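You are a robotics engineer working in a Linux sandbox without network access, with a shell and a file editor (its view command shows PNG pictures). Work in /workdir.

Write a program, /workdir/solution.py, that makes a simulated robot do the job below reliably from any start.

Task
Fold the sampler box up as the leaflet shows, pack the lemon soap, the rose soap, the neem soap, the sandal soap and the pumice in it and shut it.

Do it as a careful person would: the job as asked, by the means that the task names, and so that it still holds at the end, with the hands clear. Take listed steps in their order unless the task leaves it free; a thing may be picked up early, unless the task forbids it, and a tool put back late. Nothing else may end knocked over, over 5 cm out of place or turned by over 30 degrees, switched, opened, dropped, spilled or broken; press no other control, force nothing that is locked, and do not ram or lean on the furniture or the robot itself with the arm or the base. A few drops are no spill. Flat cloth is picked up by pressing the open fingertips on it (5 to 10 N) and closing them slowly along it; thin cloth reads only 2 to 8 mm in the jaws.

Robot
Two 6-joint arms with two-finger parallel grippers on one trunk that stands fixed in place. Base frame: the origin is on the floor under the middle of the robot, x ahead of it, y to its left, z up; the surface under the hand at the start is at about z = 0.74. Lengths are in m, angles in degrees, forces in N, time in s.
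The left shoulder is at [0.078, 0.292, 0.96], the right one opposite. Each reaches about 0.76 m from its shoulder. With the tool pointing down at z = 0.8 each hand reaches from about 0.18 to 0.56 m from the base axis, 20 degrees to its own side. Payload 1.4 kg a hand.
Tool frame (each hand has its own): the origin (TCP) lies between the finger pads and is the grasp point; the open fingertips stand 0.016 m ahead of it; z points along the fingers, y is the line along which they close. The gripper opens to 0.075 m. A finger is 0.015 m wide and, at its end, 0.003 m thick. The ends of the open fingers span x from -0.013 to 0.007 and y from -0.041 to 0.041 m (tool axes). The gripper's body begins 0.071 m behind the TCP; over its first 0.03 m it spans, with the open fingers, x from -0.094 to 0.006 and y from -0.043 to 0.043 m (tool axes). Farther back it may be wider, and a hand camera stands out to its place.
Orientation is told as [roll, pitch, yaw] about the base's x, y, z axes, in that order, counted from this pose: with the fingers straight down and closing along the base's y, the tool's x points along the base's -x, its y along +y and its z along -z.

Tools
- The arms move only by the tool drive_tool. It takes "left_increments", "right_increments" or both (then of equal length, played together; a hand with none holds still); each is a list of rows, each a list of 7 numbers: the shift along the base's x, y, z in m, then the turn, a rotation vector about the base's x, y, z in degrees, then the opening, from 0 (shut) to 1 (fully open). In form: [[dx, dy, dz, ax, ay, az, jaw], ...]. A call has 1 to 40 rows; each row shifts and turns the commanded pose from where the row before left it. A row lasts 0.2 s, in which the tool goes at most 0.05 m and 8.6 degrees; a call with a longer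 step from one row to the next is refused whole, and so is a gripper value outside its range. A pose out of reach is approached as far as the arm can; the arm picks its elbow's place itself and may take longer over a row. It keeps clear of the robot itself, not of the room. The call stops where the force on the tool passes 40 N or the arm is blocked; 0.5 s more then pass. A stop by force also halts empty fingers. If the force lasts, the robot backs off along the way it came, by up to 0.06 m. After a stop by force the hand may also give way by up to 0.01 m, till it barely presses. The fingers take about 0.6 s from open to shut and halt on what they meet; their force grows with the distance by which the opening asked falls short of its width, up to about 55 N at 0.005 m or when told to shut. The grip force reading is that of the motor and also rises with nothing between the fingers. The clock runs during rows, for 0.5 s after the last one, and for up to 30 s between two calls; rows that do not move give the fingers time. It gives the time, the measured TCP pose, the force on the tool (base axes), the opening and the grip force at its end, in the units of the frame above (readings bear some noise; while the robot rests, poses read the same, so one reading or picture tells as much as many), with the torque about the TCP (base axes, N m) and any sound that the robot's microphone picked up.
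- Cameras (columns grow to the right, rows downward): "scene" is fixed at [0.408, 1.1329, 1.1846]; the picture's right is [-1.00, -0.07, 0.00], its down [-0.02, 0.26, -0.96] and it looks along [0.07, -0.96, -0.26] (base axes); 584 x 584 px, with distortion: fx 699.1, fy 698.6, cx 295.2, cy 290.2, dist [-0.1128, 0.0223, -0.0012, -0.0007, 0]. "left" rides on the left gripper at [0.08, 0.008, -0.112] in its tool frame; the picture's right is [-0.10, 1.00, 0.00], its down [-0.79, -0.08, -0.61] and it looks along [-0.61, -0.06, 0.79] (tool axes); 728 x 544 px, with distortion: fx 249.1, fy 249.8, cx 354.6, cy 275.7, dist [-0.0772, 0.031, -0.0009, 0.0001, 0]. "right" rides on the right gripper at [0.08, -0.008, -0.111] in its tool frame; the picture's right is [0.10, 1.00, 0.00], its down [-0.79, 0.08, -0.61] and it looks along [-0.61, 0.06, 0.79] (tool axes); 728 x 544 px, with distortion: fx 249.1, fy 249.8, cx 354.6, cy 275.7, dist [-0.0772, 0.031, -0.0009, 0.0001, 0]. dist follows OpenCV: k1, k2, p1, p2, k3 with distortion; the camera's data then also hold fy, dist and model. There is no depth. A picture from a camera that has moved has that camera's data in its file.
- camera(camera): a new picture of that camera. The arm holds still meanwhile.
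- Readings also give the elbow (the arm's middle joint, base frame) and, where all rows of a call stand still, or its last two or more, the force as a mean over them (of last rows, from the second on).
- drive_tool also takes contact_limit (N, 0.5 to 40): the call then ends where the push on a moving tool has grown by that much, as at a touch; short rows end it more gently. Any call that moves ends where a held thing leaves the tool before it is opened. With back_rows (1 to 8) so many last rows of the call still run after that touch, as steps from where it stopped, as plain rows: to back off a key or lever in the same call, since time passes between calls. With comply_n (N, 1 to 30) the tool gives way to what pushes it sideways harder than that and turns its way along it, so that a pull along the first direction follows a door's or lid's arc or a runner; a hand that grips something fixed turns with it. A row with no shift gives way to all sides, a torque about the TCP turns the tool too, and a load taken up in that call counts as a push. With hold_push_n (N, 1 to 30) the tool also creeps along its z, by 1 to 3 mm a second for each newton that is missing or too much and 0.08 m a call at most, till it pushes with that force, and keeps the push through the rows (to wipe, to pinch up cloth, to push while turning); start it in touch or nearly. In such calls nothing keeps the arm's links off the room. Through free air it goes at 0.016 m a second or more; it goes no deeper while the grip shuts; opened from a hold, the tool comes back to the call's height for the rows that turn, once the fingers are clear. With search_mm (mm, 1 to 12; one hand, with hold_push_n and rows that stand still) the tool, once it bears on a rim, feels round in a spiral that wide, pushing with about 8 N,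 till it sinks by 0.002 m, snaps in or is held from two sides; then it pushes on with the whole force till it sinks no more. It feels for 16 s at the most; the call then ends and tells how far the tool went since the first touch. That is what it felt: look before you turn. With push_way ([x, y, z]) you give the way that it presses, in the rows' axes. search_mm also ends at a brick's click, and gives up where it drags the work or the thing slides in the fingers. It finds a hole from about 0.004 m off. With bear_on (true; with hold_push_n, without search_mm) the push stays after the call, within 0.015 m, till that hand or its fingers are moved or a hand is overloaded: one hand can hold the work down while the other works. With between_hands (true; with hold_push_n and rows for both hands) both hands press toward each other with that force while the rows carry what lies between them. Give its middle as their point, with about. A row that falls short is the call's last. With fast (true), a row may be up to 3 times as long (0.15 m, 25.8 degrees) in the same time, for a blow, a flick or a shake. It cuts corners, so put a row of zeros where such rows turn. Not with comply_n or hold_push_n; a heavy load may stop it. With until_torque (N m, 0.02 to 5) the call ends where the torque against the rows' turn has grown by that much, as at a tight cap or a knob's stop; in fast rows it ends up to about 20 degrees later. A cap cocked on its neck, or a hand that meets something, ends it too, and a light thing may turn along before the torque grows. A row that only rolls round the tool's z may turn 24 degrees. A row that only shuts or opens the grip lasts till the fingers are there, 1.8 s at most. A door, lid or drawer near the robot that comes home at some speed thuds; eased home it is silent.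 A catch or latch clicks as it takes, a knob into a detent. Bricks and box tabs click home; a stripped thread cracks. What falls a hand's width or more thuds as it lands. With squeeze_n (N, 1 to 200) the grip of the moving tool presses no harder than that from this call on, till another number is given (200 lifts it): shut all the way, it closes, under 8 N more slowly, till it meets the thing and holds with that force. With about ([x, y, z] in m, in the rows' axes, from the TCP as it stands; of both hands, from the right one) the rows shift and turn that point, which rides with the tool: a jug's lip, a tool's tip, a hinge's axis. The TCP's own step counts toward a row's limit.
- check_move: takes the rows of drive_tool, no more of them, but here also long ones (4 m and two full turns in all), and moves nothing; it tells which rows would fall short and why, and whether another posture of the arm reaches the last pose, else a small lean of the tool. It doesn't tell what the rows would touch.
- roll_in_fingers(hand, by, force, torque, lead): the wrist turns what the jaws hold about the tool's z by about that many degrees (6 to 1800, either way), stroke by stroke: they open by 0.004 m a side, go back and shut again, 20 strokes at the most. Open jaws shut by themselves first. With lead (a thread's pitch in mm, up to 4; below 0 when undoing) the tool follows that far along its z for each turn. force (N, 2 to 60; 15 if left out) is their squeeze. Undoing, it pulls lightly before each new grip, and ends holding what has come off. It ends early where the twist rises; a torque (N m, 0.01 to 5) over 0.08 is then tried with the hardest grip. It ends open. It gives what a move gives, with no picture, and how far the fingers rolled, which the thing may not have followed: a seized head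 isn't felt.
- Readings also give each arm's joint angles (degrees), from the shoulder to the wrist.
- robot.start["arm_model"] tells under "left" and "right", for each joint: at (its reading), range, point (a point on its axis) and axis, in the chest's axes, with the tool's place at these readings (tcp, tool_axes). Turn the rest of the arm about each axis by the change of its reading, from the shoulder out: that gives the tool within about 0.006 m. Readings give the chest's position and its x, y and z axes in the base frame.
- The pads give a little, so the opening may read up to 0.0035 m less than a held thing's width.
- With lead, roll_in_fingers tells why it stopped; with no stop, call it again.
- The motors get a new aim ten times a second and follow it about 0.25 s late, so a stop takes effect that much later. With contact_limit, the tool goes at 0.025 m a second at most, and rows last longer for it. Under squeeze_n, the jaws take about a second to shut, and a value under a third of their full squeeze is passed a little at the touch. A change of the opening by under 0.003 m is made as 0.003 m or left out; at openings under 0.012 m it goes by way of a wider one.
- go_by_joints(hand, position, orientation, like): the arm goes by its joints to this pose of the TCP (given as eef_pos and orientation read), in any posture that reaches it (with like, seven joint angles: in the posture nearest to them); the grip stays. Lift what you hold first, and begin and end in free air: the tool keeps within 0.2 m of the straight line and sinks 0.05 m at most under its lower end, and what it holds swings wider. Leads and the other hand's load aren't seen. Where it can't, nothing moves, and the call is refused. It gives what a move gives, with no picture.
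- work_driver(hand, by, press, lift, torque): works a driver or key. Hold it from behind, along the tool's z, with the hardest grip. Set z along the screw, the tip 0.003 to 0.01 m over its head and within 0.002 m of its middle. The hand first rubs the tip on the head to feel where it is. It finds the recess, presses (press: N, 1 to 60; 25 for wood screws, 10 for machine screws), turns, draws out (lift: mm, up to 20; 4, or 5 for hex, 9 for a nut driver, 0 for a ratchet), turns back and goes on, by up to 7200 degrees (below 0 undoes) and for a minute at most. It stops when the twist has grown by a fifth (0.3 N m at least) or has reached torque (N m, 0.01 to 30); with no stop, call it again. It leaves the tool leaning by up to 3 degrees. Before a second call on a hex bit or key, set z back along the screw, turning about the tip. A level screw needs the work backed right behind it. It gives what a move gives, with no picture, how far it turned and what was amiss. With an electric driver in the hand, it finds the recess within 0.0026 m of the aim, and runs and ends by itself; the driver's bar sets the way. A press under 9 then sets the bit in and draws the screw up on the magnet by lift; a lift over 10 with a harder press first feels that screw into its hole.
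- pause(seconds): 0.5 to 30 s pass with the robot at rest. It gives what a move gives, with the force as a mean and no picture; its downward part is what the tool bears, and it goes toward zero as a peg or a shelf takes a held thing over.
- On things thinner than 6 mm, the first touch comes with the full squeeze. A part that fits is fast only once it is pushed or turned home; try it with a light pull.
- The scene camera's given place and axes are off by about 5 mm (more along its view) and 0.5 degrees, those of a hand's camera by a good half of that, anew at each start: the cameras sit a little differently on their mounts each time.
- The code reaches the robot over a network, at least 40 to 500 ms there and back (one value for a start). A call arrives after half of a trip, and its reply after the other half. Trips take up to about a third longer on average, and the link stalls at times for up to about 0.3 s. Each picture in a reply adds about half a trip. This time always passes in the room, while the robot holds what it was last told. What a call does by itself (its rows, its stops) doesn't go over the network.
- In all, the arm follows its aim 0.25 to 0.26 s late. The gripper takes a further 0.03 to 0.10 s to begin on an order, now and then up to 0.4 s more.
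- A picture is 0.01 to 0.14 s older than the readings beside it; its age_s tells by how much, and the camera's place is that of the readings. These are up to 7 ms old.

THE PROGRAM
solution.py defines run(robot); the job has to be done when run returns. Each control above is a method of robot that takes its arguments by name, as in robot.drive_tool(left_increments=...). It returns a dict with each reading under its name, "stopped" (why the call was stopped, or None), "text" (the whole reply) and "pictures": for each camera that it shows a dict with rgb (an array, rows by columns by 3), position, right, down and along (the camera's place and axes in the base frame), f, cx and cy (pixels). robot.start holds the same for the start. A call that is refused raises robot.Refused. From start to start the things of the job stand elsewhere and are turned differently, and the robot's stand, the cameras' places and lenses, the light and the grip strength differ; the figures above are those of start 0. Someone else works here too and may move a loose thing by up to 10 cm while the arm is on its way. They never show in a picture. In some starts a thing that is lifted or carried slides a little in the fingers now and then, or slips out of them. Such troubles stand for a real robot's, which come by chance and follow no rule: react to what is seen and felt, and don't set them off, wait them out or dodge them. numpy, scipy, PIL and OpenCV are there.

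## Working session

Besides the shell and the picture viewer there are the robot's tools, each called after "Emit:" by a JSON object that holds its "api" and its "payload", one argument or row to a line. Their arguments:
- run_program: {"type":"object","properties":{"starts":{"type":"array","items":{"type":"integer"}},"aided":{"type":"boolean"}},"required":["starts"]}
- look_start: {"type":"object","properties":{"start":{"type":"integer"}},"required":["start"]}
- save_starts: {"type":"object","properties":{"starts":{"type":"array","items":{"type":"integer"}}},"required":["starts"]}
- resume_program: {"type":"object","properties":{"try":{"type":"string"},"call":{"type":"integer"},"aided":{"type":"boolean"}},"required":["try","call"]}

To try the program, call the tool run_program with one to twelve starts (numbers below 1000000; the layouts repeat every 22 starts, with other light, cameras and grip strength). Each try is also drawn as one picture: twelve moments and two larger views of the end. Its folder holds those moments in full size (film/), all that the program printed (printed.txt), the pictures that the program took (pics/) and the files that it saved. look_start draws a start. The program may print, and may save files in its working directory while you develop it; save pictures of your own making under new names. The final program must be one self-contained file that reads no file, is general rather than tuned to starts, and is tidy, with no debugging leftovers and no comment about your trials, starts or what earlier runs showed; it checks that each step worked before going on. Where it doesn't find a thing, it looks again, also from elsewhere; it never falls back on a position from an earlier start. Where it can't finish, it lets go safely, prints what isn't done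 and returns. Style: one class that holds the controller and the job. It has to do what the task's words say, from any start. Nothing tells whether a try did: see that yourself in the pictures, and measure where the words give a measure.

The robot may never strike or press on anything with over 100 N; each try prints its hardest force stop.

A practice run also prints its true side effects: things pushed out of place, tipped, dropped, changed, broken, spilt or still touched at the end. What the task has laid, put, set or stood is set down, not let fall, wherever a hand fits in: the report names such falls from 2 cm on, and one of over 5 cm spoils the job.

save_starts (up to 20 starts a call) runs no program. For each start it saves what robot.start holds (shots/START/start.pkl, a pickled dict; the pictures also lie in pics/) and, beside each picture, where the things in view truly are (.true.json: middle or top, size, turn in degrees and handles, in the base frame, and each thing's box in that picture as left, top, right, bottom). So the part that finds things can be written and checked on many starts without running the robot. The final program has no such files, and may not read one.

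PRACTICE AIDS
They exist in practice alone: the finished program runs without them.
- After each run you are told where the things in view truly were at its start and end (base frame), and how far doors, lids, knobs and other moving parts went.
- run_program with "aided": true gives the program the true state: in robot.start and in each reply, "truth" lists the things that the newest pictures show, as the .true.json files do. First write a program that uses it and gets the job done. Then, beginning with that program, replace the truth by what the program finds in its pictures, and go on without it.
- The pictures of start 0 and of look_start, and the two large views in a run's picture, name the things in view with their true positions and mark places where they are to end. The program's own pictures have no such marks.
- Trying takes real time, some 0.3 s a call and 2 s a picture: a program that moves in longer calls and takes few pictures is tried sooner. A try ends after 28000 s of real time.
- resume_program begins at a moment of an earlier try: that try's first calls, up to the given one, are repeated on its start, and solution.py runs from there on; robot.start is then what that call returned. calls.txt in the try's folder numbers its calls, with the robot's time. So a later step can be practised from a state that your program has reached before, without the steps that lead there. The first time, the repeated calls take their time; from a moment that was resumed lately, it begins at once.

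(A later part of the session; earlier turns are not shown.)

View /workdir/v/a.png

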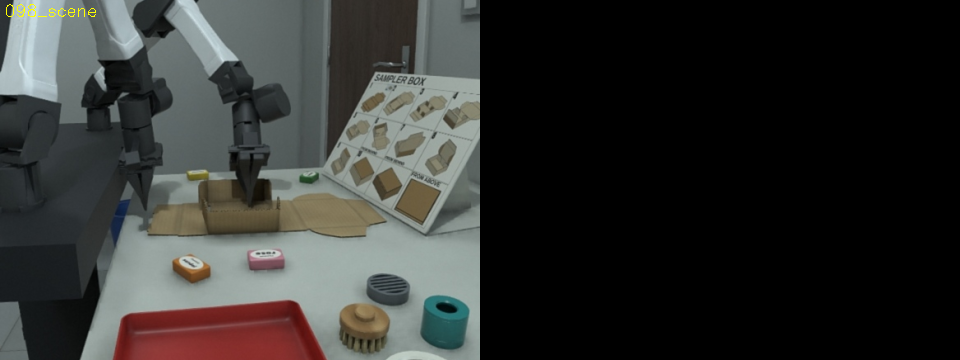

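```bash
cd /workdir; ls dev; wc -l dev/*.py; ls runs | tail -5
```

```text
base.py
cal.py
calfit.py
calmodel.py
e1.py
e10.py
e11.py
e2.py
e3.py
e4.py
e5.py
e6.py
e7.py
e8.py
e9.py
env.py
flat.py
gaps.py
geo.py
kin.py
mk.sh
ops.py
sheet.py
stiff.py
tips.py
   68 dev/base.py
   86 dev/cal.py
   19 dev/calfit.py
   40 dev/calmodel.py
   20 dev/e1.py
    8 dev/e10.py
   15 dev/e11.py
   11 dev/e2.py
   26 dev/e3.py
   14 dev/e4.py
   20 dev/e5.py
   22 dev/e6.py
   20 dev/e7.py
    9 dev/e8.py
   23 dev/e9.py
    7 dev/env.py
   42 dev/flat.py
    8 dev/gaps.py
   36 dev/geo.py
   36 dev/kin.py
   46 dev/ops.py
   13 dev/sheet.py
   19 dev/stiff.py
   16 dev/tips.py
  624 total
018_start20
019_start20
020_start20
021_start20
022_start20
```

```bash
cd /workdir; cat dev/mk.sh; cat dev/base.py; cat dev/kin.py; cat dev/ops.py
```

```text
cd /workdir; cat dev/base.py dev/kin.py dev/flat.py dev/tips.py dev/cal.py dev/geo.py dev/ops.py dev/$1.py > solution.py
import numpy as np, cv2, time, os, pickle
from scipy.spatial.transform import Rotation as Rot
np.set_printoptions(precision=4, suppress=True, linewidth=200)
R0 = np.diag([-1.0, 1.0, -1.0])
def rpy2R(o): return Rot.from_euler('xyz', o, degrees=True).as_matrix() @ R0
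def R2rpy(R): return Rot.from_matrix(R @ R0).as_euler('xyz', degrees=True)
def rot(axis, deg):
    a = np.array(axis, float); return Rot.from_rotvec(a / np.linalg.norm(a) * np.radians(deg)).as_matrix()
def pixray(pic, uv):
    K = np.array([[pic['f'], 0, pic['cx']], [0, pic['fy'], pic['cy']], [0, 0, 1]])
    n = cv2.undistortPointsIter(np.array(uv, float).reshape(-1, 1, 2), K, np.array(pic['dist'], float), None, None, (3, 40, 1e-9)).reshape(-1, 2)
    return n[:, :1] * np.array(pic['right']) + n[:, 1:] * np.array(pic['down']) + np.array(pic['along'])
def onplane(pic, uv, z=0.74):
    d = pixray(pic, uv); p = np.array(pic['position'])
    return p + d * ((z - p[2]) / d[:, 2:])
def proj(pic, P):
    q = np.atleast_2d(P) - np.array(pic['position'])
    z = q @ np.array(pic['along']); x = q @ np.array(pic['right']) / z; y = q @ np.array(pic['down']) / z
    k1, k2, p1, p2, k3 = pic['dist']; r2 = x * x + y * y; f = 1 + k1 * r2 + k2 * r2 * r2
    return np.stack([pic['f'] * (x * f + 2 * p1 * x * y + p2 * (r2 + 2 * x * x)) + pic['cx'], pic['fy'] * (y * f + p1 * (r2 + 2 * y * y) + 2 * p2 * x * y) + pic['cy']], 1)

HANDS = ('left', 'right')
class Dev:
    def __init__(self, robot):
        self.robot = robot; self.r = robot.start; self.log = []; self.n = 0
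        self.cmd = {h: [np.array(self.r[h + '_eef_pos']), rpy2R(self.r[h + '_orientation'])] for h in HANDS}
        self.jaw = {h: min(1, self.r[h + '_gripper_width'] / 0.075) for h in HANDS}
        self.truth = {}
        self.note(self.r)
    def note(self, r):
        for t in r.get('truth') or []: self.truth[t['name'].replace('sampler box ', '')] = t
        self.seen = [t['name'].replace('sampler box ', '') for t in r.get('truth') or []]
    def pose(self, h): return np.array(self.r[h + '_eef_pos']), rpy2R(self.r[h + '_orientation'])
    def angles(self):
        ab = lambda n: ''.join(w[0] for w in n.split()).upper()
        b = self.truth.get('sampler box', {})
        return f"B{[round(c * 1000) for c in b.get('centre', [])]} {b.get('yaw'):.0f} t{b.get('tilt')} " + ' '.join(f"{ab(n)}={self.truth[n]['now']:.0f}" for n in sorted(self.seen) if abs(self.truth[n].get('now', 0)) > 0.5)
    def drive(self, paths, step=0.03, turn=7, quiet=False, **k):
        """paths: hand -> list of (p, R, jaw)"""
        rows = {h: [] for h in paths}; cur = {h: self.cmd[h] + [self.jaw[h]] for h in paths}
        for i in range(max(len(v) for v in paths.values())):
            tg = {h: v[min(i, len(v) - 1)] for h, v in paths.items()}
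            d = {h: (np.array(tg[h][0]) - cur[h][0], Rot.from_matrix(tg[h][1] @ cur[h][1].T).as_rotvec(degrees=True)) for h in paths}
            n = int(max(max(1, np.ceil(np.linalg.norm(a) / step - 1e-6), np.ceil(np.linalg.norm(w) / turn - 1e-6)) for a, w in d.values()))
            for h in paths:
                j = cur[h][2] if tg[h][2] is None else tg[h][2]
                rows[h] += [[*map(float, d[h][0] / n), *map(float, d[h][1] / n), float(cur[h][2] + (j - cur[h][2]) * (m + 1) / n)] for m in range(n)]
                cur[h] = [np.array(tg[h][0], float), tg[h][1], j]
        N = len(next(iter(rows.values())))
        for a in range(0, N, 40):
            self.r = r = self.robot.drive_tool(**{h + '_increments': rows[h][a:a + 40] for h in paths}, **k); self.n += 1
            if r['stopped']: break
        self.note(r)
        extra = [l for l in r['text'].split('\n') if not l.startswith(('left_', 'right_', 'chest', 'clock', 'left joints', 'right joints', 'truth'))]
        for h in paths:
            self.cmd[h] = cur[h][:2]; self.jaw[h] = cur[h][2]
            p, R = self.pose(h)
            if not quiet: print(f"#{self.n} {h[0]} {p} err {np.round((p - cur[h][0]) * 1000, 1)} rot {np.round(Rot.from_matrix(R @ cur[h][1].T).as_rotvec(degrees=True), 1)} F {r[h + '_wrist_force']} w {r[h + '_gripper_width']}", r['stopped'] or '', ' | '.join(extra)[:300])
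            if (r['stopped'] and (f'({h} hand)' in r['text'] or 'hand)' not in r['text'])) or 'out of reach' in r['text']: self.cmd[h] = [p, R]
        return r
    def go(self, h, p, R=None, jaw=None, **k):
        return self.drive({h: [(p, self.cmd[h][1] if R is None else R, jaw)]}, **k)
    def cam(self, c, tag=None):
        r = self.robot.camera(camera=c); self.n += 1; self.note(r)
        pic = r['pictures'][c]
        self.log.append(dict(n=self.n, cam=c, tag=tag, pic={k: v for k, v in pic.items() if k != 'rgb'}, read={k: v for k, v in self.r.items() if k not in ('pictures', 'text', 'truth')}, truth=r.get('truth')))
        pickle.dump(self.log, open('log.pkl', 'wb')); cv2.imwrite(f'c{self.n:03d}_{c}.jpg', pic['rgb'][..., ::-1], [cv2.IMWRITE_JPEG_QUALITY, 97])
        return pic
import numpy as np, math
def Rx(a): c, s = math.cos(math.radians(a)), math.sin(math.radians(a)); return np.array([[1, 0, 0], [0, c, -s], [0, s, c]])
def Ry(a): c, s = math.cos(math.radians(a)), math.sin(math.radians(a)); return np.array([[c, 0, s], [0, 1, 0], [-s, 0, c]])
def Rz(a): c, s = math.cos(math.radians(a)), math.sin(math.radians(a)); return np.array([[c, -s, 0], [s, c, 0], [0, 0, 1]])
SG = {'left': 1, 'right': -1}
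LO = np.array([-148, -88, 2, -88, 2, -118.]); HI = np.array([173, 118, 175, 88, 178, 118.])
TIP = np.array([0.044, 0, 0.1663])
def fk(h, q, full=False):
    sg = SG[h]; R1 = Rz(-sg * q[0]); sh = np.array([0.06, 0.3 * sg, 0.96]) + R1 @ [0.02, 0, 0]
    R2 = R1 @ Ry(q[1]); el = sh + R2 @ [0, 0, 0.264]
    R3 = R2 @ Ry(q[2]); wr = el + R3 @ [-0.06, 0, 0.245]
    R4 = R3 @ Ry(q[3]); w5 = wr + R4 @ [0, 0, 0.074]
    R5 = R4 @ Rx(-sg * (q[4] - 90)); R6 = R5 @ Rz(-sg * q[5])
    if full: return w5 + R6 @ TIP, R6, [sh, el, wr, w5], [R1, R2, R3, R4, R5]
    return w5 + R6 @ TIP, R6
def ik(h, p, R):
    """joint angles and margin (degrees to the nearest limit; negative when out of reach)"""
    sg = SG[h]; w = np.asarray(p) - R @ TIP - [0.06, 0.3 * sg, 0.96]
    psi = math.degrees(math.atan2(w[1], w[0])); M = Rz(-psi) @ R
    b = -math.degrees(math.asin(max(-1, min(1, M[1, 2])))); phi = math.degrees(math.atan2(M[0, 2], M[2, 2])) % 360
    N = (Ry(phi) @ Rx(b)).T @ M; c = math.degrees(math.atan2(N[1, 0], N[0, 0]))
    r = math.hypot(w[0], w[1]) - 0.02 - 0.074 * math.sin(math.radians(phi)); z = w[2] - 0.074 * math.cos(math.radians(phi))
    L1, L2, off = 0.264, math.hypot(0.06, 0.245), math.degrees(math.atan2(0.06, 0.245))
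    k = (r * r + z * z - L1 * L1 - L2 * L2) / (2 * L1 * L2)
    e = math.acos(max(-1, min(1, k)))
    q2 = math.degrees(math.atan2(r, z) - math.atan2(L2 * math.sin(e), L1 + L2 * math.cos(e))); q3 = math.degrees(e) + off
    q = np.array([-sg * psi, q2, q3, phi - q2 - q3, 90 - sg * b, -sg * c])
    m = min((q - LO).min(), (HI - q).min(), math.degrees(e) - 15 if k < 1 else -15 - 300 * (k - 1))
    return q, m
def q6(r, h): return np.delete(np.array(r[h + '_joint angles']), 2)
KQ = np.array([320, 380, 300, 20, 15, 10.])
def jac(h, q, pt=None):
    p, R, (sh, el, wr, w5), (R1, R2, R3, R4, R5) = fk(h, q, True); sg = SG[h]; b = np.array([0.06, 0.3 * sg, 0.92])
    if pt is not None: p = p + R @ pt
    ax = [-sg * np.eye(3)[2], R1[:, 1], R1[:, 1], R1[:, 1], -sg * R4[:, 0], -sg * R[:, 2]]
    return np.array([np.r_[np.cross(a, p - o), a] for a, o in zip(ax, [b, sh, el, wr, w5, w5])]).T
NAME = {1: 'left', -1: 'right'}
cs = lambda a: (np.cos(np.radians(a)), np.sin(np.radians(a)))
def side_ori(s, tilt=30, lean=0): return Ry(lean) @ ori(-90 * s, tilt, 90 * s)
def finger_pts(side, w):
    zs = np.arange(16, -57, -2.); Z = [f[0] for f in FINGER][::-1]; a, b, t = [np.interp(zs, Z, [f[i] for f in FINGER][::-1]) for i in (1, 2, 3)]
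    return np.vstack([np.c_[x, side * (w / 2 + y), zs - 16] for x in (a, b) for y in (0 * t, t)])
TIP0 = np.array([0, 0, 0.016])
class Ops(Exp):
    def ang(self, n): return self.truth[n]['now']
    def hold(self, s, u, v, tilt=30, f=20):
        g = NAME[s]; R = side_ori(s, tilt); off = np.array([0.004, 0, 0.016]); self.frame()
        self.home(g, [u, v, 85], R, 0); self.mv({g: [([u, v, 20], R, 0, off), ([u, v, 3], R, 0, off)]}, False)
        self.H = lambda fu=0, fv=0, fz=f: ([u, v, 2], R, 0, off, [fu, fv, -fz])
        self.mv({g: [self.H(0, -s * 2)]}, step=0.006); self.frame()
    def unhold(self, s):
        p, R, j, off, f = self.H(); self.mv({NAME[s]: [([p[0], p[1], 3], R, 0, off), ([p[0], p[1], 85], R, 0, off)]}, False)
    def park(self, s, z=130): self.home(NAME[s], [0, s * 200, z], side_ori(s, 20))
    def wall(self, s):
        h, g = NAME[s], NAME[-s]; H = self.H; off = np.array([-0.002, -s * 0.0025, 0.016]); N = 11
        W = lambda d, z, R, fi=0, fz=0: ([0, s * d, z], R, 0, off, [0, -s * fi, fz])
        def E(a, R, fi, fz, r=49, dz=0):
            c, n = cs(a); return W(81.5 + r * c + 1.5 * n, 1.5 + r * n - 1.5 * c + dz, R, fi, fz)
        T = lambda t: ori(0, t, 90 * s)
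        self.home(h, [0, s * 137, 70], T(0), 0); self.mv({h: [W(136, 20, T(0)), W(136, 5, T(0))]}, False); self.mv({h: [W(134, -1, T(0))]}, False, step=0.004)
        self.mv({h: [W(130.5, 0, T(0), 3, -2), W(130.5, 0, T(0), N, -3)], g: [H(), H(0, s * N * 0.8)]}, False, step=0.004)
        self.mv({h: [E(a, T(-t), N, z) for a, t, z in [(8, 3, 2), (15, 6, 2), (22, 9, 1), (28, 12, 0)]]}, step=0.003)
        self.mv({h: [W(138, 16, T(0)), W(138, 1.5, T(10))], g: [H()]}, step=0.01)
        self.mv({h: [E(7, T(10), 3, 0, dz=-5)] + [E(a, T(10), 8, 1, dz=-5) for a in (10, 20, 30, 40)], g: [H(), H(0, s * 6)]}, False, step=0.004)
        self.mv({h: [E(50, T(10), 6, 0, dz=-5), E(60, T(10), 5, 0, dz=-6), E(75, T(10), 4, 0, dz=-8), E(85, T(15), 4, 0, dz=-11)] + [E(a, T(20), 4 * cs(a)[1], 4 * cs(a)[0], 38) for a in (100, 112, 124, 136)], g: [H(0, s * 3)]}, step=0.006)
        self.pause(8)
        self.mv({h: [E(a, T(20), 0, 0, 38) for a in (120, 100, 80, 60)] + [W(110, 70, T(10))], g: [H()]}, step=0.015)
    def ear(self, s, e, top=150):
        h, g = NAME[s], NAME[-s]; self.frame(); near = e < 0
        def W(b, w, z, r, tilt=0, twist=0, f=1.5, lean=0):
            c, n = cs(b); d, nn = np.array([e * c, -s * n, 0]), np.array([e * n, s * c, 0]); R = ori(s * twist * near, tilt, 90 * s)
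            P = finger_pts(-s, w) @ R.T; z0 = z - P[0, 2]; P = P[P[:, 2] + z0 < 50]
            k = np.exp(-(P @ nn - (P @ nn).min()) / 1.0); sup = k @ P / k.sum()
            p = np.array([e * 61, s * (81.5 + lean), 0]) + r * d + 1.5 * nn - sup
            return ([p[0], p[1], z0], R, w / 75, TIP0, list(-f * nn))
        a = W(-25, 0, 14, 45, 25, 50, 0, 3)
        self.home(h, [a[0][0], a[0][1] + s * 10, 70], a[1], 0); self.mv({h: [a]}, False)
        self.mv({h: [W(0, 0, 14, 45, 25, 50, 1, 3), W(15, 0, 14, 45, 25, 50, 2, 2), W(30, 0, 14, 45, 25, 50, 2, 1), W(45, 0, 20, 42, 20, 50)]}, step=0.006)
        self.mv({h: [W(60, 20, 30, 37, 10, 35), W(75, 50, 33, 36, 0, 15), W(90, 60, 33, 36), W(105, 60, 33, 36), W(115, 55, 33, 36)]}, step=0.008)
        wid = lambda b: 36 * cs(b)[1] + 3.5
        self.mv({h: [W(b, wid(b), 33, 36, f=0) for b in (118, 130, 140, top)]}, step=0.005); self.pause(6)
        self.mv({h: [W(118, 45, 33, 36, f=0), W(100, 55, 45, 36, f=0)]}, False, step=0.012); p, R = self.cmd[h]; self.drive({h: [(p + [0, 0, 0.035], R, None)]}, quiet=True); print(self.angles())
```

```bash
cd /workdir; cat dev/cal.py; cat dev/geo.py; cat dev/flat.py; cat dev/tips.py; cat dev/e11.py; cat dev/env.py dev/gaps.py dev/sheet.py; cat dev/calmodel.py
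```

```text
def cal_basis(h, q):
    p, R, (sh, el, wr, w5), (R1, R2, R3, R4, R5) = fk(h, q, True); b = np.array([0.06, 0.3 * SG[h], 0.92]); I = np.eye(3)
    tw = lambda a, o: np.r_[np.cross(a, p - o) * 17.453, a]; lin = lambda a: np.r_[a, 0, 0, 0]
    J = [tw(a, o) for a, o in zip([I[2], R1[:, 1], R1[:, 1], R1[:, 1], R4[:, 0], R[:, 2]], [b, sh, el, wr, w5, w5])]
    return np.array([j * s for j, s in zip(J, [1.5, 1.5, 1.5, 4, 4, 4])] + [lin(a) * 8 for a in I] + [lin(a) * 1 for a in R.T] + [tw(a, p) * 0.4 for a in R.T] + [tw(a, b) * 0.7 for a in I[:2]]).T
class Cal:
    S = np.diag([2, 2, 1.5, 0.25, 0.25, 0.25]) ** 2
    def __init__(self, h): self.h = h; self.Q = []; self.Y = []; self.mount = np.zeros(3)
    def add(self, read, pic, x):
        h = self.h; p, R = np.array(read[h + '_eef_pos']), rpy2R(read[h + '_orientation'])
        dR = Rot.from_rotvec(x[3:]).as_matrix(); pt = pic['position'] + x[:3] + dR @ (p + R @ self.mount - pic['position'])
        self.Q.append(ik(h, p, R)[0]); self.Y.append(np.r_[(pt - p) * 1000, np.degrees(x[3:])])
    def solve(self):
        Q = np.array(self.Q); self.A = np.vstack([cal_basis(self.h, q) for q in Q])
        K = self.A @ self.A.T + np.kron(np.exp(-0.5 * ((Q[:, None] - Q[None]) ** 2).sum(2) / 25 ** 2), self.S) + np.diag(np.tile([0.8, 0.8, 0.6, 0.2, 0.2, 0.15], len(Q)) ** 2)
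        self.al = np.linalg.solve(K, np.ravel(self.Y)); self.th = self.A.T @ self.al
    def err(self, p, R):
        q = ik(self.h, p, R)[0]
        return cal_basis(self.h, q) @ self.th + self.S @ (np.exp(-0.5 * ((np.array(self.Q) - q) ** 2).sum(1) / 25 ** 2) @ self.al.reshape(-1, 6))
    def true(self, p, R):
        e = self.err(p, R); return p + e[:3] / 1000, Rot.from_rotvec(e[3:], degrees=True).as_matrix() @ R
    def read(self, pt, Rt):
        p, R = pt, Rt
        for _ in range(3):
            e = self.err(p, R); p, R = pt - e[:3] / 1000, Rot.from_rotvec(-e[3:], degrees=True).as_matrix() @ Rt
        return p, R
def load_cal(d):
    C = {h: Cal(h) for h in HANDS}; M = pickle.load(open(d + '/M.pkl', 'rb'))
    for h in HANDS:
        T = []
        for l, x, *_ in M:
            if l['cam'] != h: continue
            im = cv2.imread(f"{d}/c{l['n']:03d}_{h}.jpg"); p, R = np.array(l['read'][h + '_eef_pos']), rpy2R(l['read'][h + '_orientation']); w = l['read'][h + '_gripper_width']
            uv = find_tips(l['pic'], im, p, R, w)
            if uv is not None: T.append(R.T @ (tip_place(l['pic'], uv, R, w) - p))
        C[h].mount = np.median(T, 0) - [0.0056, 0, 0.0155]
        for l, x, *_ in M:
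            if l['cam'] == h: C[h].add(l['read'], l['pic'], x)
        C[h].solve()
    return C
TIPC = np.array([-0.002, 0, 0.016])
def ori(yaw=0, tilt=0, toward=0):
    """fingers down, turned by yaw; then the body leans by tilt toward the heading 'toward'"""
    return Rz(toward) @ Ry(tilt) @ Rz(-toward) @ Rz(yaw) @ R0
class Exp(Dev):
    def __init__(self, robot, resume=None, cal='/workdir/runs/008_start20'):
        super().__init__(robot); import sys; sys.stdout = open('log.txt', 'w', buffering=1)
        f = cal + '/cal.pkl'
        if not os.path.exists(f): pickle.dump({h: c.__dict__ for h, c in load_cal(cal).items()}, open(f, 'wb'))
        self.C = {h: Cal(h) for h in HANDS}
        for h, d in pickle.load(open(f, 'rb')).items(): self.C[h].__dict__ = d
        self.states = {}
        if resume:
            import glob
            st = pickle.load(open(glob.glob(f'/workdir/runs/{resume[0]:03d}_*')[0] + '/states.pkl', 'rb')); self.n = resume[1]
            self.states = {k: v for k, v in st.items() if k <= self.n}
            self.cmd, self.jaw, self.truth, self.r = pickle.loads(st[self.n])
        self.frame()
    def save(self):
        self.states[self.n] = pickle.dumps((self.cmd, self.jaw, self.truth, {k: v for k, v in self.r.items() if k != 'pictures'})); pickle.dump(self.states, open('states.pkl', 'wb'))
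    def drive(self, *a, **k):
        r = super().drive(*a, **k); self.save(); return r
    def cam(self, *a, **k):
        r = super().cam(*a, **k); self.save(); return r
    def pause(self, t):
        self.r = self.robot.pause(seconds=t); self.n += 1; self.note(self.r); self.save(); print(f'#{self.n} pause {t}', self.angles())
    def frame(self):
        b = self.truth['sampler box']; self.pb = np.array(b['centre'][:2] + [0.74]); self.Rb = Rz(b['yaw'] + 90)
    def wp(self, h, tip, R, jaw=None, off=TIPC, f=None):
        """tip (mm, box frame, z from the table)"""
        Rw = self.Rb @ R; p, Rr = self.C[h].read(self.pb + self.Rb @ np.array(tip) / 1000 - Rw @ off, Rw)
        q, m = ik(h, p, Rr)
        if f is not None and m > -10:
            p, Rr = fk(h, q + np.degrees(jac(h, q, off)[:3].T @ (self.Rb @ np.array(f, float)) / KQ)); m = ik(h, p, Rr)[1]
        if m < 2: print('   REACH', h, tip, np.round(ik(h, p, Rr)[0]))
        return p, Rr, jaw
    def tip(self, h, off=TIPC):
        p, R = self.C[h].true(*self.pose(h)); return np.round(self.Rb.T @ (p + R @ off - self.pb) * 1000, 1)
    def mv(self, paths, say=True, **k):
        r = self.drive({h: [self.wp(h, *w) for w in ws] for h, ws in paths.items()}, quiet=True, **k)
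        extra = [l for l in r['text'].split('\n') if not l.startswith(('left_', 'right_', 'chest', 'clock', 'left joints', 'right joints', 'truth', 'stop'))]
        if say or r['stopped']: print(f'#{self.n}', *[f"{h[0]} {','.join('%.0f' % a for a in ws[-1][0])} at {','.join('%.1f' % a for a in self.tip(h, *ws[-1][3:4]))} F{','.join('%.0f' % a for a in self.Rb.T @ r[h + '_wrist_force'])}" for h, ws in paths.items()], (r['stopped'] or '')[:70], ' | '.join(extra)[:200], self.angles())
        return r
    def home(self, h, tip, R, jaw=None):
        b = self.wp(h, tip, R); qa, qb = ik(h, *self.cmd[h])[0], ik(h, *b[:2])[0]; n = int(max(1, np.abs(qb - qa).max() / 7))
        self.drive({h: [(*fk(h, qa + (qb - qa) * (i + 1) / n), jaw) for i in range(n)]}, quiet=True, step=0.045, turn=8.4)
def ring(c, a, r, lo, hi, n=10):
    a = np.array(a, float); u = np.cross(a, [0.3, 0.5, 0.81]); u /= np.linalg.norm(u); v = np.cross(a, u); t = np.arange(n) * 2 * np.pi / n
    return np.vstack([np.array(c) + a * s + r * (np.cos(t)[:, None] * u + np.sin(t)[:, None] * v) for s in (lo, hi)])
def cuboid(x, y, z): return np.array([[a, b, c] for a in x for b in y for c in z], float)
FINGER = [(16, -8, 4, 2.5), (-8, -28, 5, 6.5), (-28, -46, 6, 15), (-40, -58, 6, 20), (-56, -94, 6, 24)]
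def gripper_parts(w):
    P = {}
    for s in (1, -1):
        for i in range(4): P[f'finger{s}_{i}'] = np.array([[x, s * (w / 2 + y), z] for z, a, b, t in FINGER[i:i + 2] for x in (a, b) for y in (0, t)], float)
        P[f'base{s}'] = cuboid((-94, 6), (s * w / 2, s * (w / 2 + 24)), (-56, -72))
    P['body'] = cuboid((-96, 8), (-43, 43), (-62, -92)); P['motor'] = ring((-44, 0, 0), (0, 0, 1), 30, -92, -195)
    P['boom'] = np.vstack([cuboid((-15,), (-10, 10), (-112, -124)), cuboid((75,), (-10, 10), (-112, -124))]); P['cam'] = cuboid((72, 102), (-18, 18), (-103, -133))
    return P
def arm_parts(h, p, R, w):
    q = ik(h, p, R)[0]; _, _, (sh, el, wr, w5), (R1, R2, R3, R4, R5) = fk(h, q, True)
    P = {k: p + v @ R.T / 1000 for k, v in gripper_parts(w).items()}
    P['j5'] = w5 + ring((0, 0, 0), (1, 0, 0), 31, -100, 30) @ R4.T / 1000
    P['link4'] = wr + cuboid((-35, 35), (-35, 35), (-30, 60)) @ R4.T / 1000
    P['fore'] = el + cuboid((-88, -32), (-30, 30), (30, 245)) @ R3.T / 1000
    return P
def draw_parts(im, pic, P, col=(0, 255, 255), k=1):
    for v in P.values():
        if ((v - pic['position']) @ pic['along']).min() < 0.01: continue
        cv2.polylines(im, [(cv2.convexHull((proj(pic, v) * k).astype(np.float32)) * 16).astype(np.int32)], True, col, 1, cv2.LINE_AA, 4)
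def gap(A, B):
    from scipy.optimize import nnls
    c = A.mean(0); M = np.zeros((5, len(A) + len(B))); M[:3] = np.c_[(A - c).T, -(B - c).T]; M[3, :len(A)] = 100; M[4, len(A):] = 100
    x, _ = nnls(M, np.array([0, 0, 0, 100, 100.]), maxiter=2000); return np.linalg.norm(M[:3] @ x)
def gaps(P, Q, lim=0.03):
    out = []
    for a, A in P.items():
        for b, B in Q.items():
            if (A.min(0) - B.max(0)).max() > lim or (B.min(0) - A.max(0)).max() > lim: continue
            g = gap(A, B)
            if g < lim: out.append((round(g * 1000, 1), a, b))
    return sorted(out)
from scipy.optimize import least_squares
# half outline (mm), front to back, v>0
HALF = np.array([[-166,0],[-166,28],[-169,29],[-169,62],[-166,63],[-166,76.5],[-120.2,79.3],[-113.6,79.3],[-113.6,83],[-62,83],[-62,85.5],[-119.5,85.5],[-119.5,119],[-100,129],[-61,129],[-61,130.5],[61,130.5],[61,128],[97.5,128],[117,118],[117,85.5],[62,85.5],[62,82],[114,82],[114,77],[119,77],[122,87],[129,96],[139,104],[151,111],[164,117.3],[210,117.3],[225,77],[232.9,77],[232.9,71.5],[273,60],[273,0]],float)
def outline(H): return np.vstack([H[1:-1], (H[1:-1]*[1,-1])[::-1]])/1000
def chroma(rgb):
    f=cv2.GaussianBlur(rgb.astype(np.float32),(0,0),0.6)
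    return (f[...,0]-f[...,2])/(f.sum(2)+30), f.mean(2)
def campose(pic,x):
    q=dict(pic); R=Rot.from_rotvec(x[3:]).as_matrix()
    for k in ('right','down','along'): q[k]=R@np.array(pic[k])
    q['position']=np.array(pic['position'])+x[:3]; return q
def samples(H,step=0.003):
    O=outline(H); out=[]
    for i in range(len(O)):
        a,b=O[i],O[(i+1)%len(O)]; L=np.linalg.norm(b-a)
        if L<0.008: continue
        t=(b-a)/L; n=np.array([-t[1],t[0]])
        for s in np.linspace(0.002,L-0.002,max(2,int(L/step))):
            p=a+t*s
            if 0.080<abs(p[1])<0.0865 and abs(p[0])<0.1165 and abs(t[0])>0.9: continue
            out.append([*p,*t,*n,i])
    return np.array(out)
def measure(pic,C,I,S,Rb,pb,rng):
    P=np.c_[S[:,:2],np.zeros(len(S))]@Rb.T+pb; T=np.c_[S[:,2:4],np.zeros(len(S))]@Rb.T; N=np.c_[S[:,4:6],np.zeros(len(S))]@Rb.T
    face=((pic['position']-P)*N).sum(1)>0
    P[:,2]=np.where(face,0.740,0.743)
    d=P-pic['position']; ok=(d@pic['along'])/np.linalg.norm(d,axis=1)>0.45
    uv=proj(pic,P); t=proj(pic,P+T*1e-4)-uv; t/=np.linalg.norm(t,axis=1)[:,None]; n=np.c_[-t[:,1],t[:,0]]
    n*=np.sign(((proj(pic,P+N*1e-4)-uv)*n).sum(1))[:,None]
    s=np.arange(-rng-3,rng+3.01,0.5); X=(uv[:,None]+s[None,:,None]*n[:,None]).astype(np.float32)
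    c=cv2.remap(C,X[...,0],X[...,1],cv2.INTER_LINEAR,borderValue=np.nan); i=cv2.remap(I,X[...,0],X[...,1],cv2.INTER_LINEAR,borderValue=np.nan)
    g=c[:,:-4]-c[:,4:]; g=np.nan_to_num(g); g[:,:4]=0; g[:,-4:]=0; k=g.argmax(1); r=np.arange(len(S))
    w=np.clip(g-0.5*g.max(1)[:,None],0,None)*(abs(np.arange(g.shape[1])[None]-k[:,None])<=4); off=(w*s[2:-2]).sum(1)/(w.sum(1)+1e-9)
    ok&=(g[r,k]>0.04)&(i[r,np.clip(k+8,0,len(s)-1)]>60)&np.isfinite(c).all(1)
    return P[ok],n[ok],(uv+off[:,None]*n)[ok],ok,face
def fitcam(pic,rgb,H,Rb,pb,x=None):
    C,I=chroma(rgb); S=samples(H); x=np.zeros(6) if x is None else x
    for rng in (30,20,12,7,4,3):
        P,n,m,ok,face=measure(campose(pic,x),C,I,S,Rb,pb,rng)
        f=lambda x: np.r_[((proj(campose(pic,x),P)-m)*n).sum(1),x[:3]/0.02,x[3:]/0.1]
        res=least_squares(f,x,loss='cauchy',f_scale=max(0.5,rng/8),x_scale=[1e-3]*3+[5e-3]*3); x=res.x
    return x,res.fun[:-6],S[ok],face[ok],P,n,m
def find_tips(pic, rgb, p, R, w):
    """pixel places of the two near fingertip corners"""
    g = cv2.GaussianBlur(rgb.astype(np.float32).mean(2), (0, 0), 0.5); out = []
    for s in (1, -1):
        c = proj(pic, p + R @ [0.004, s * (w / 2 + 0.001), 0.016])[0]; x0, y0 = int(c[0]) - 22, int(c[1]) - 20
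        sub = cv2.resize(g[y0:y0 + 50, x0:x0 + 44], None, fx=4, fy=4, interpolation=cv2.INTER_CUBIC)
        lo = np.percentile(sub[-30:], 10); hi = np.median(sub[:30])
        m = (sub < lo + 0.5 * (min(hi, np.percentile(sub[:120], 40)) - lo)).astype(np.uint8)
        n, lab = cv2.connectedComponents(m); k = np.bincount(lab[-1][m[-1] > 0], minlength=1).argmax()
        ys, xs = np.nonzero(lab == k); top = ys.min()
        if k == 0 or top < 8 or hi - lo < 30 or np.ptp(xs[ys < top + 12]) > 34: return None
        out.append([x0 + (xs[ys < top + 8].mean() + 0.5) / 4 - 0.5, y0 + (top + 0.0) / 4 - 0.5])
    return np.array(out)
def tip_place(pic, uv, R, w):
    d = pixray(pic, uv); t = np.linalg.lstsq(np.c_[d[0], -d[1]], R[:, 1] * (w + 0.0035), rcond=None)[0]
    return np.array(pic['position']) + (d[0] * t[0] + d[1] * t[1]) / 2
def run(robot):
    D = Ops(robot, (21, 81)); off = np.array([0.004, 0, 0.016]); L = side_ori(1)
    D.mv({'left': [([0, 45, 2], L, 0, off, [4, 0, -10]), ([50, 45, 2], L, 0, off, [4, 0, -10])]}, step=0.008); D.frame()
    D.H = lambda: ([0, 45, 2], L, 0, off, None); D.unhold(1); D.hold(1, 25, 38, 35); H = D.H
    h, g = 'right', 'left'; off = np.array([0.002, -0.0025, 0.016]); N = 8; v = -10
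    T = lambda lean, tilt=10: side_ori(-1, tilt, lean)
    print(T(0) @ off)
    W = lambda d, z, R, fi=0, fz=0: ([-d, v, z], R, 0, off, [fi, 0, fz])
    def E(a, R, fi, fz, r=101.5, dz=0):
        c, n = cs(a); return W(64.5 + r * c + 1.5 * n, 1.5 + r * n - 1.5 * c + dz, R, fi, fz)
    D.home(h, [-174, v, 90], T(0), 0); D.mv({h: [W(173, 20, T(0)), W(173, 5, T(0))]}); D.mv({h: [W(171, -1, T(0))]}, step=0.004)
    D.mv({h: [W(166, 0, T(0), 3, -2), W(166, 0, T(0), N, -3)], g: [H(), H(-N * 0.7)]}, step=0.004)
    for a in (5, 10, 15, 20, 25, 30):
        D.mv({h: [E(a, T(a * 0.9), N, 1.5)]}, step=0.003)
    D.mv({h: [W(175, 45, T(10))], g: [H()]}, step=0.01); D.cam('scene')
import sys, glob
for f in ('base','kin','flat','tips','cal','geo'): exec(open(f'/workdir/dev/{f}.py').read())
def rundir(n): return sorted(glob.glob('/workdir/runs/*'))[-1] if n == 'last' else glob.glob(f'/workdir/runs/{int(n):03d}_*')[0]
def cal20():
    C = {h: Cal(h) for h in HANDS}
    for h, d in pickle.load(open('/workdir/runs/008_start20/cal.pkl', 'rb')).items(): C[h].__dict__ = d
    return C
exec(open('/workdir/dev/env.py').read())
st=pickle.load(open(rundir(sys.argv[1])+'/states.pkl','rb')); C=cal20()
for n in map(int,sys.argv[2:]):
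    cmd,jaw,truth,r=pickle.loads(st[n])
    P=[arm_parts(h,np.array(r[h+'_eef_pos']),rpy2R(r[h+'_orientation']),r[h+'_gripper_width']*1000) for h in HANDS]
    Q=[arm_parts(h,*cmd[h],r[h+'_gripper_width']*1000) for h in HANDS]
    f=lambda G:[(float(g),a,b) for g,a,b in G[:3]]
    print(n,'read',f(gaps(*P,0.08)),'cmd',f(gaps(*Q,0.08)),[np.round(ik(h,*cmd[h])[0]).tolist() for h in HANDS],r['stopped'],[l for l in r['text'].split('\n') if not l.startswith(('left_','right_','chest','clock'))])
import sys,glob,cv2,numpy as np
d=sorted(glob.glob('/workdir/runs/*'))[-1] if sys.argv[1]=='last' else glob.glob(f'/workdir/runs/{sys.argv[1]}_*')[0]
fs=sorted(glob.glob(d+'/c*.jpg'))
if len(sys.argv)>2: fs=[f for f in fs if int(f.split('/c')[-1][:3]) in map(int,sys.argv[2:])]
ims=[]
for f in fs:
    im=cv2.imread(f)
    if 'scene' in f: im=im[110:546]
    else: im=cv2.rotate(im,cv2.ROTATE_180)
    im=cv2.resize(im,(480,360),interpolation=cv2.INTER_AREA); cv2.putText(im,f.split('/')[-1][1:-4],(4,16),0,0.55,(0,255,255),1); ims.append(im)
c=3 if len(ims)>4 else 2
while len(ims)%c: ims.append(ims[0]*0)
cv2.imwrite('/workdir/v/a.png',np.vstack([np.hstack(ims[i:i+c]) for i in range(0,len(ims),c)]))
for f in ('base','kin','flat'): exec(open(f'/workdir/dev/{f}.py').read())
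import sys
M=pickle.load(open(sys.argv[1]+'/M.pkl','rb'))
def torq(h,q):
    p,R,(sh,el,wr,w5),(R1,R2,R3,R4,R5)=fk(h,q,True)
    ms=[(1.0,(sh+el)/2),(1.0,(el+wr)/2),(0.45,(wr+w5)/2),(0.4,w5),(0.55,w5+R@[0.0,0,0.08])]
    ax=[R1[:,1],R1[:,1],R1[:,1],-SG[h]*R4[:,0]]; pts=[sh,el,wr,w5]; first=[0,1,2,4]
    return np.r_[0,[sum(m*np.cross(c-o,[0,0,-9.8])@a for m,c in ms[f:]) for a,o,f in zip(ax,pts,first)],0]
def basis(h,q):
    """twists at the tcp (mm, deg) for each candidate error"""
    p,R,(sh,el,wr,w5),(R1,R2,R3,R4,R5)=fk(h,q,True); b=np.array([0.06,0.3*SG[h],0.92]); tq=torq(h,q)
    tw=lambda a,o: np.r_[np.cross(a,p-o)*17.453,a]
    J=[tw(a,o) for a,o in zip([-SG[h]*np.array([0,0,1.]),R1[:,1],R1[:,1],R1[:,1],-SG[h]*R4[:,0],-SG[h]*R[:,2]],[b,sh,el,wr,w5,w5])]
    lin=lambda a: np.r_[a,0,0,0]; I=np.eye(3); cam=p+R@[0.08,0,-0.112]
    B={'q':(J,4),'c':([lin(a) for a in R.T],3),'r':([tw(a,cam) for a in R.T],0.4),'w':([lin(a) for a in I]+[tw(I[2],[0.35,0,0.74])],1),
       'b':([lin(a) for a in I],10),'t':([tw(a,b) for a in I[:2]],2),'g':([J[i]*tq[i] for i in range(1,5)],1),
       'p':([J[i]*np.tanh(tq[i]/0.05) for i in range(1,5)],1),
       'k':([J[i]*np.radians(q[i]) for i in range(6)],3),'s':([J[i]*f(np.radians(q[i])) for i in range(6) for f in (np.sin,np.cos)],2),
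       'S':([J[i]*f(2*np.radians(q[i])) for i in range(6) for f in (np.sin,np.cos)],1),
       'l':([lin(a) for Rk in (R1,R2,R3,R4,R5) for a in Rk.T],5),
       'a':([tw(Rk[:,i],o) for Rk,o,ii in ((R1,sh,(0,)),(R2,el,(0,2)),(R3,wr,(0,2)),(R4,w5,(2,)),(R5,w5,(1,))) for i in ii],2),
       'T':([tw(a,p) for a in R.T],4),'W':([tw(a,p) for a in I],4)}
    return B
for h in HANDS:
    MM=[m for m in M if m[0]['cam']==h and m[0]['tag']=='blank']; Y=[]; Bs=[]
    for l,x,P,n,m in MM:
        p,R=np.array(l['read'][h+'_eef_pos']),rpy2R(l['read'][h+'_orientation']); pic=l['pic']
        dR=Rot.from_rotvec(x[3:]).as_matrix(); pt=pic['position']+x[:3]+dR@(p-pic['position'])
        Y.append(np.r_[(pt-p)*1000,np.degrees(x[3:])]); q=ik(h,p,R)[0]; Bs.append((basis(h,q),basis(h,(q+ik(h,pt,dR@R)[0])/2) if 0 else None))
    Y=np.array(Y); W=1/np.array([0.6,0.6,0.6,0.1,0.1,0.1])
    print(h,len(Y),'raw mean',np.round(Y.mean(0),1),'sd',np.round(Y.std(0),2))
    for use in sys.argv[2:]:
        A=np.array([np.array([v*B[k][1] for k in use for v in B[k][0]]).T for B,_ in Bs])
        def fit(idx):
            a=(A[idx]*W[None,:,None]).reshape(-1,A.shape[2]); return np.linalg.solve(a.T@a+np.eye(a.shape[1]),a.T@(Y[idx]*W).ravel())
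        z=fit(np.arange(len(Y))); E=np.array([Y[i]-A[i]@fit(np.delete(np.arange(len(Y)),i)) for i in range(len(Y))])
        print('  ',use,'LOO',np.round(np.sqrt((E**2).mean(0)),2))
        if use==sys.argv[-1]:
            i=0
            for k in use: n=len(Bs[0][0][k][0]); print('      ',k,np.round(z[i:i+n]*Bs[0][0][k][1],2)); i+=n
```

```bash
cd /workdir; ls start0 start0/pics; ls v; ls runs/022_start20 runs/022_start20/*/ | head -80
```

```text
start0:
pics

start0/pics:
000_left.json
000_left.png
000_right.json
000_right.png
000_scene.json
000_scene.png
a.png
b.png
leaf.png
sc1.png
sc2.png
runs/022_start20:
c098_scene.jpg
calls.txt
film
film.png
log.pkl
log.txt
pics
printed.txt
solution.py
states.pkl

runs/022_start20/film/:
00_84s.png
01_91s.png
02_107s.png
03_116s.png
04_135s.png
05_145s.png
06_162s.png
07_171s.png
08_189s.png
09_199s.png
10_213s.png
11_213s.png

runs/022_start20/pics/:
106_scene.json
106_scene.png
125_scene.json
125_scene.png
```

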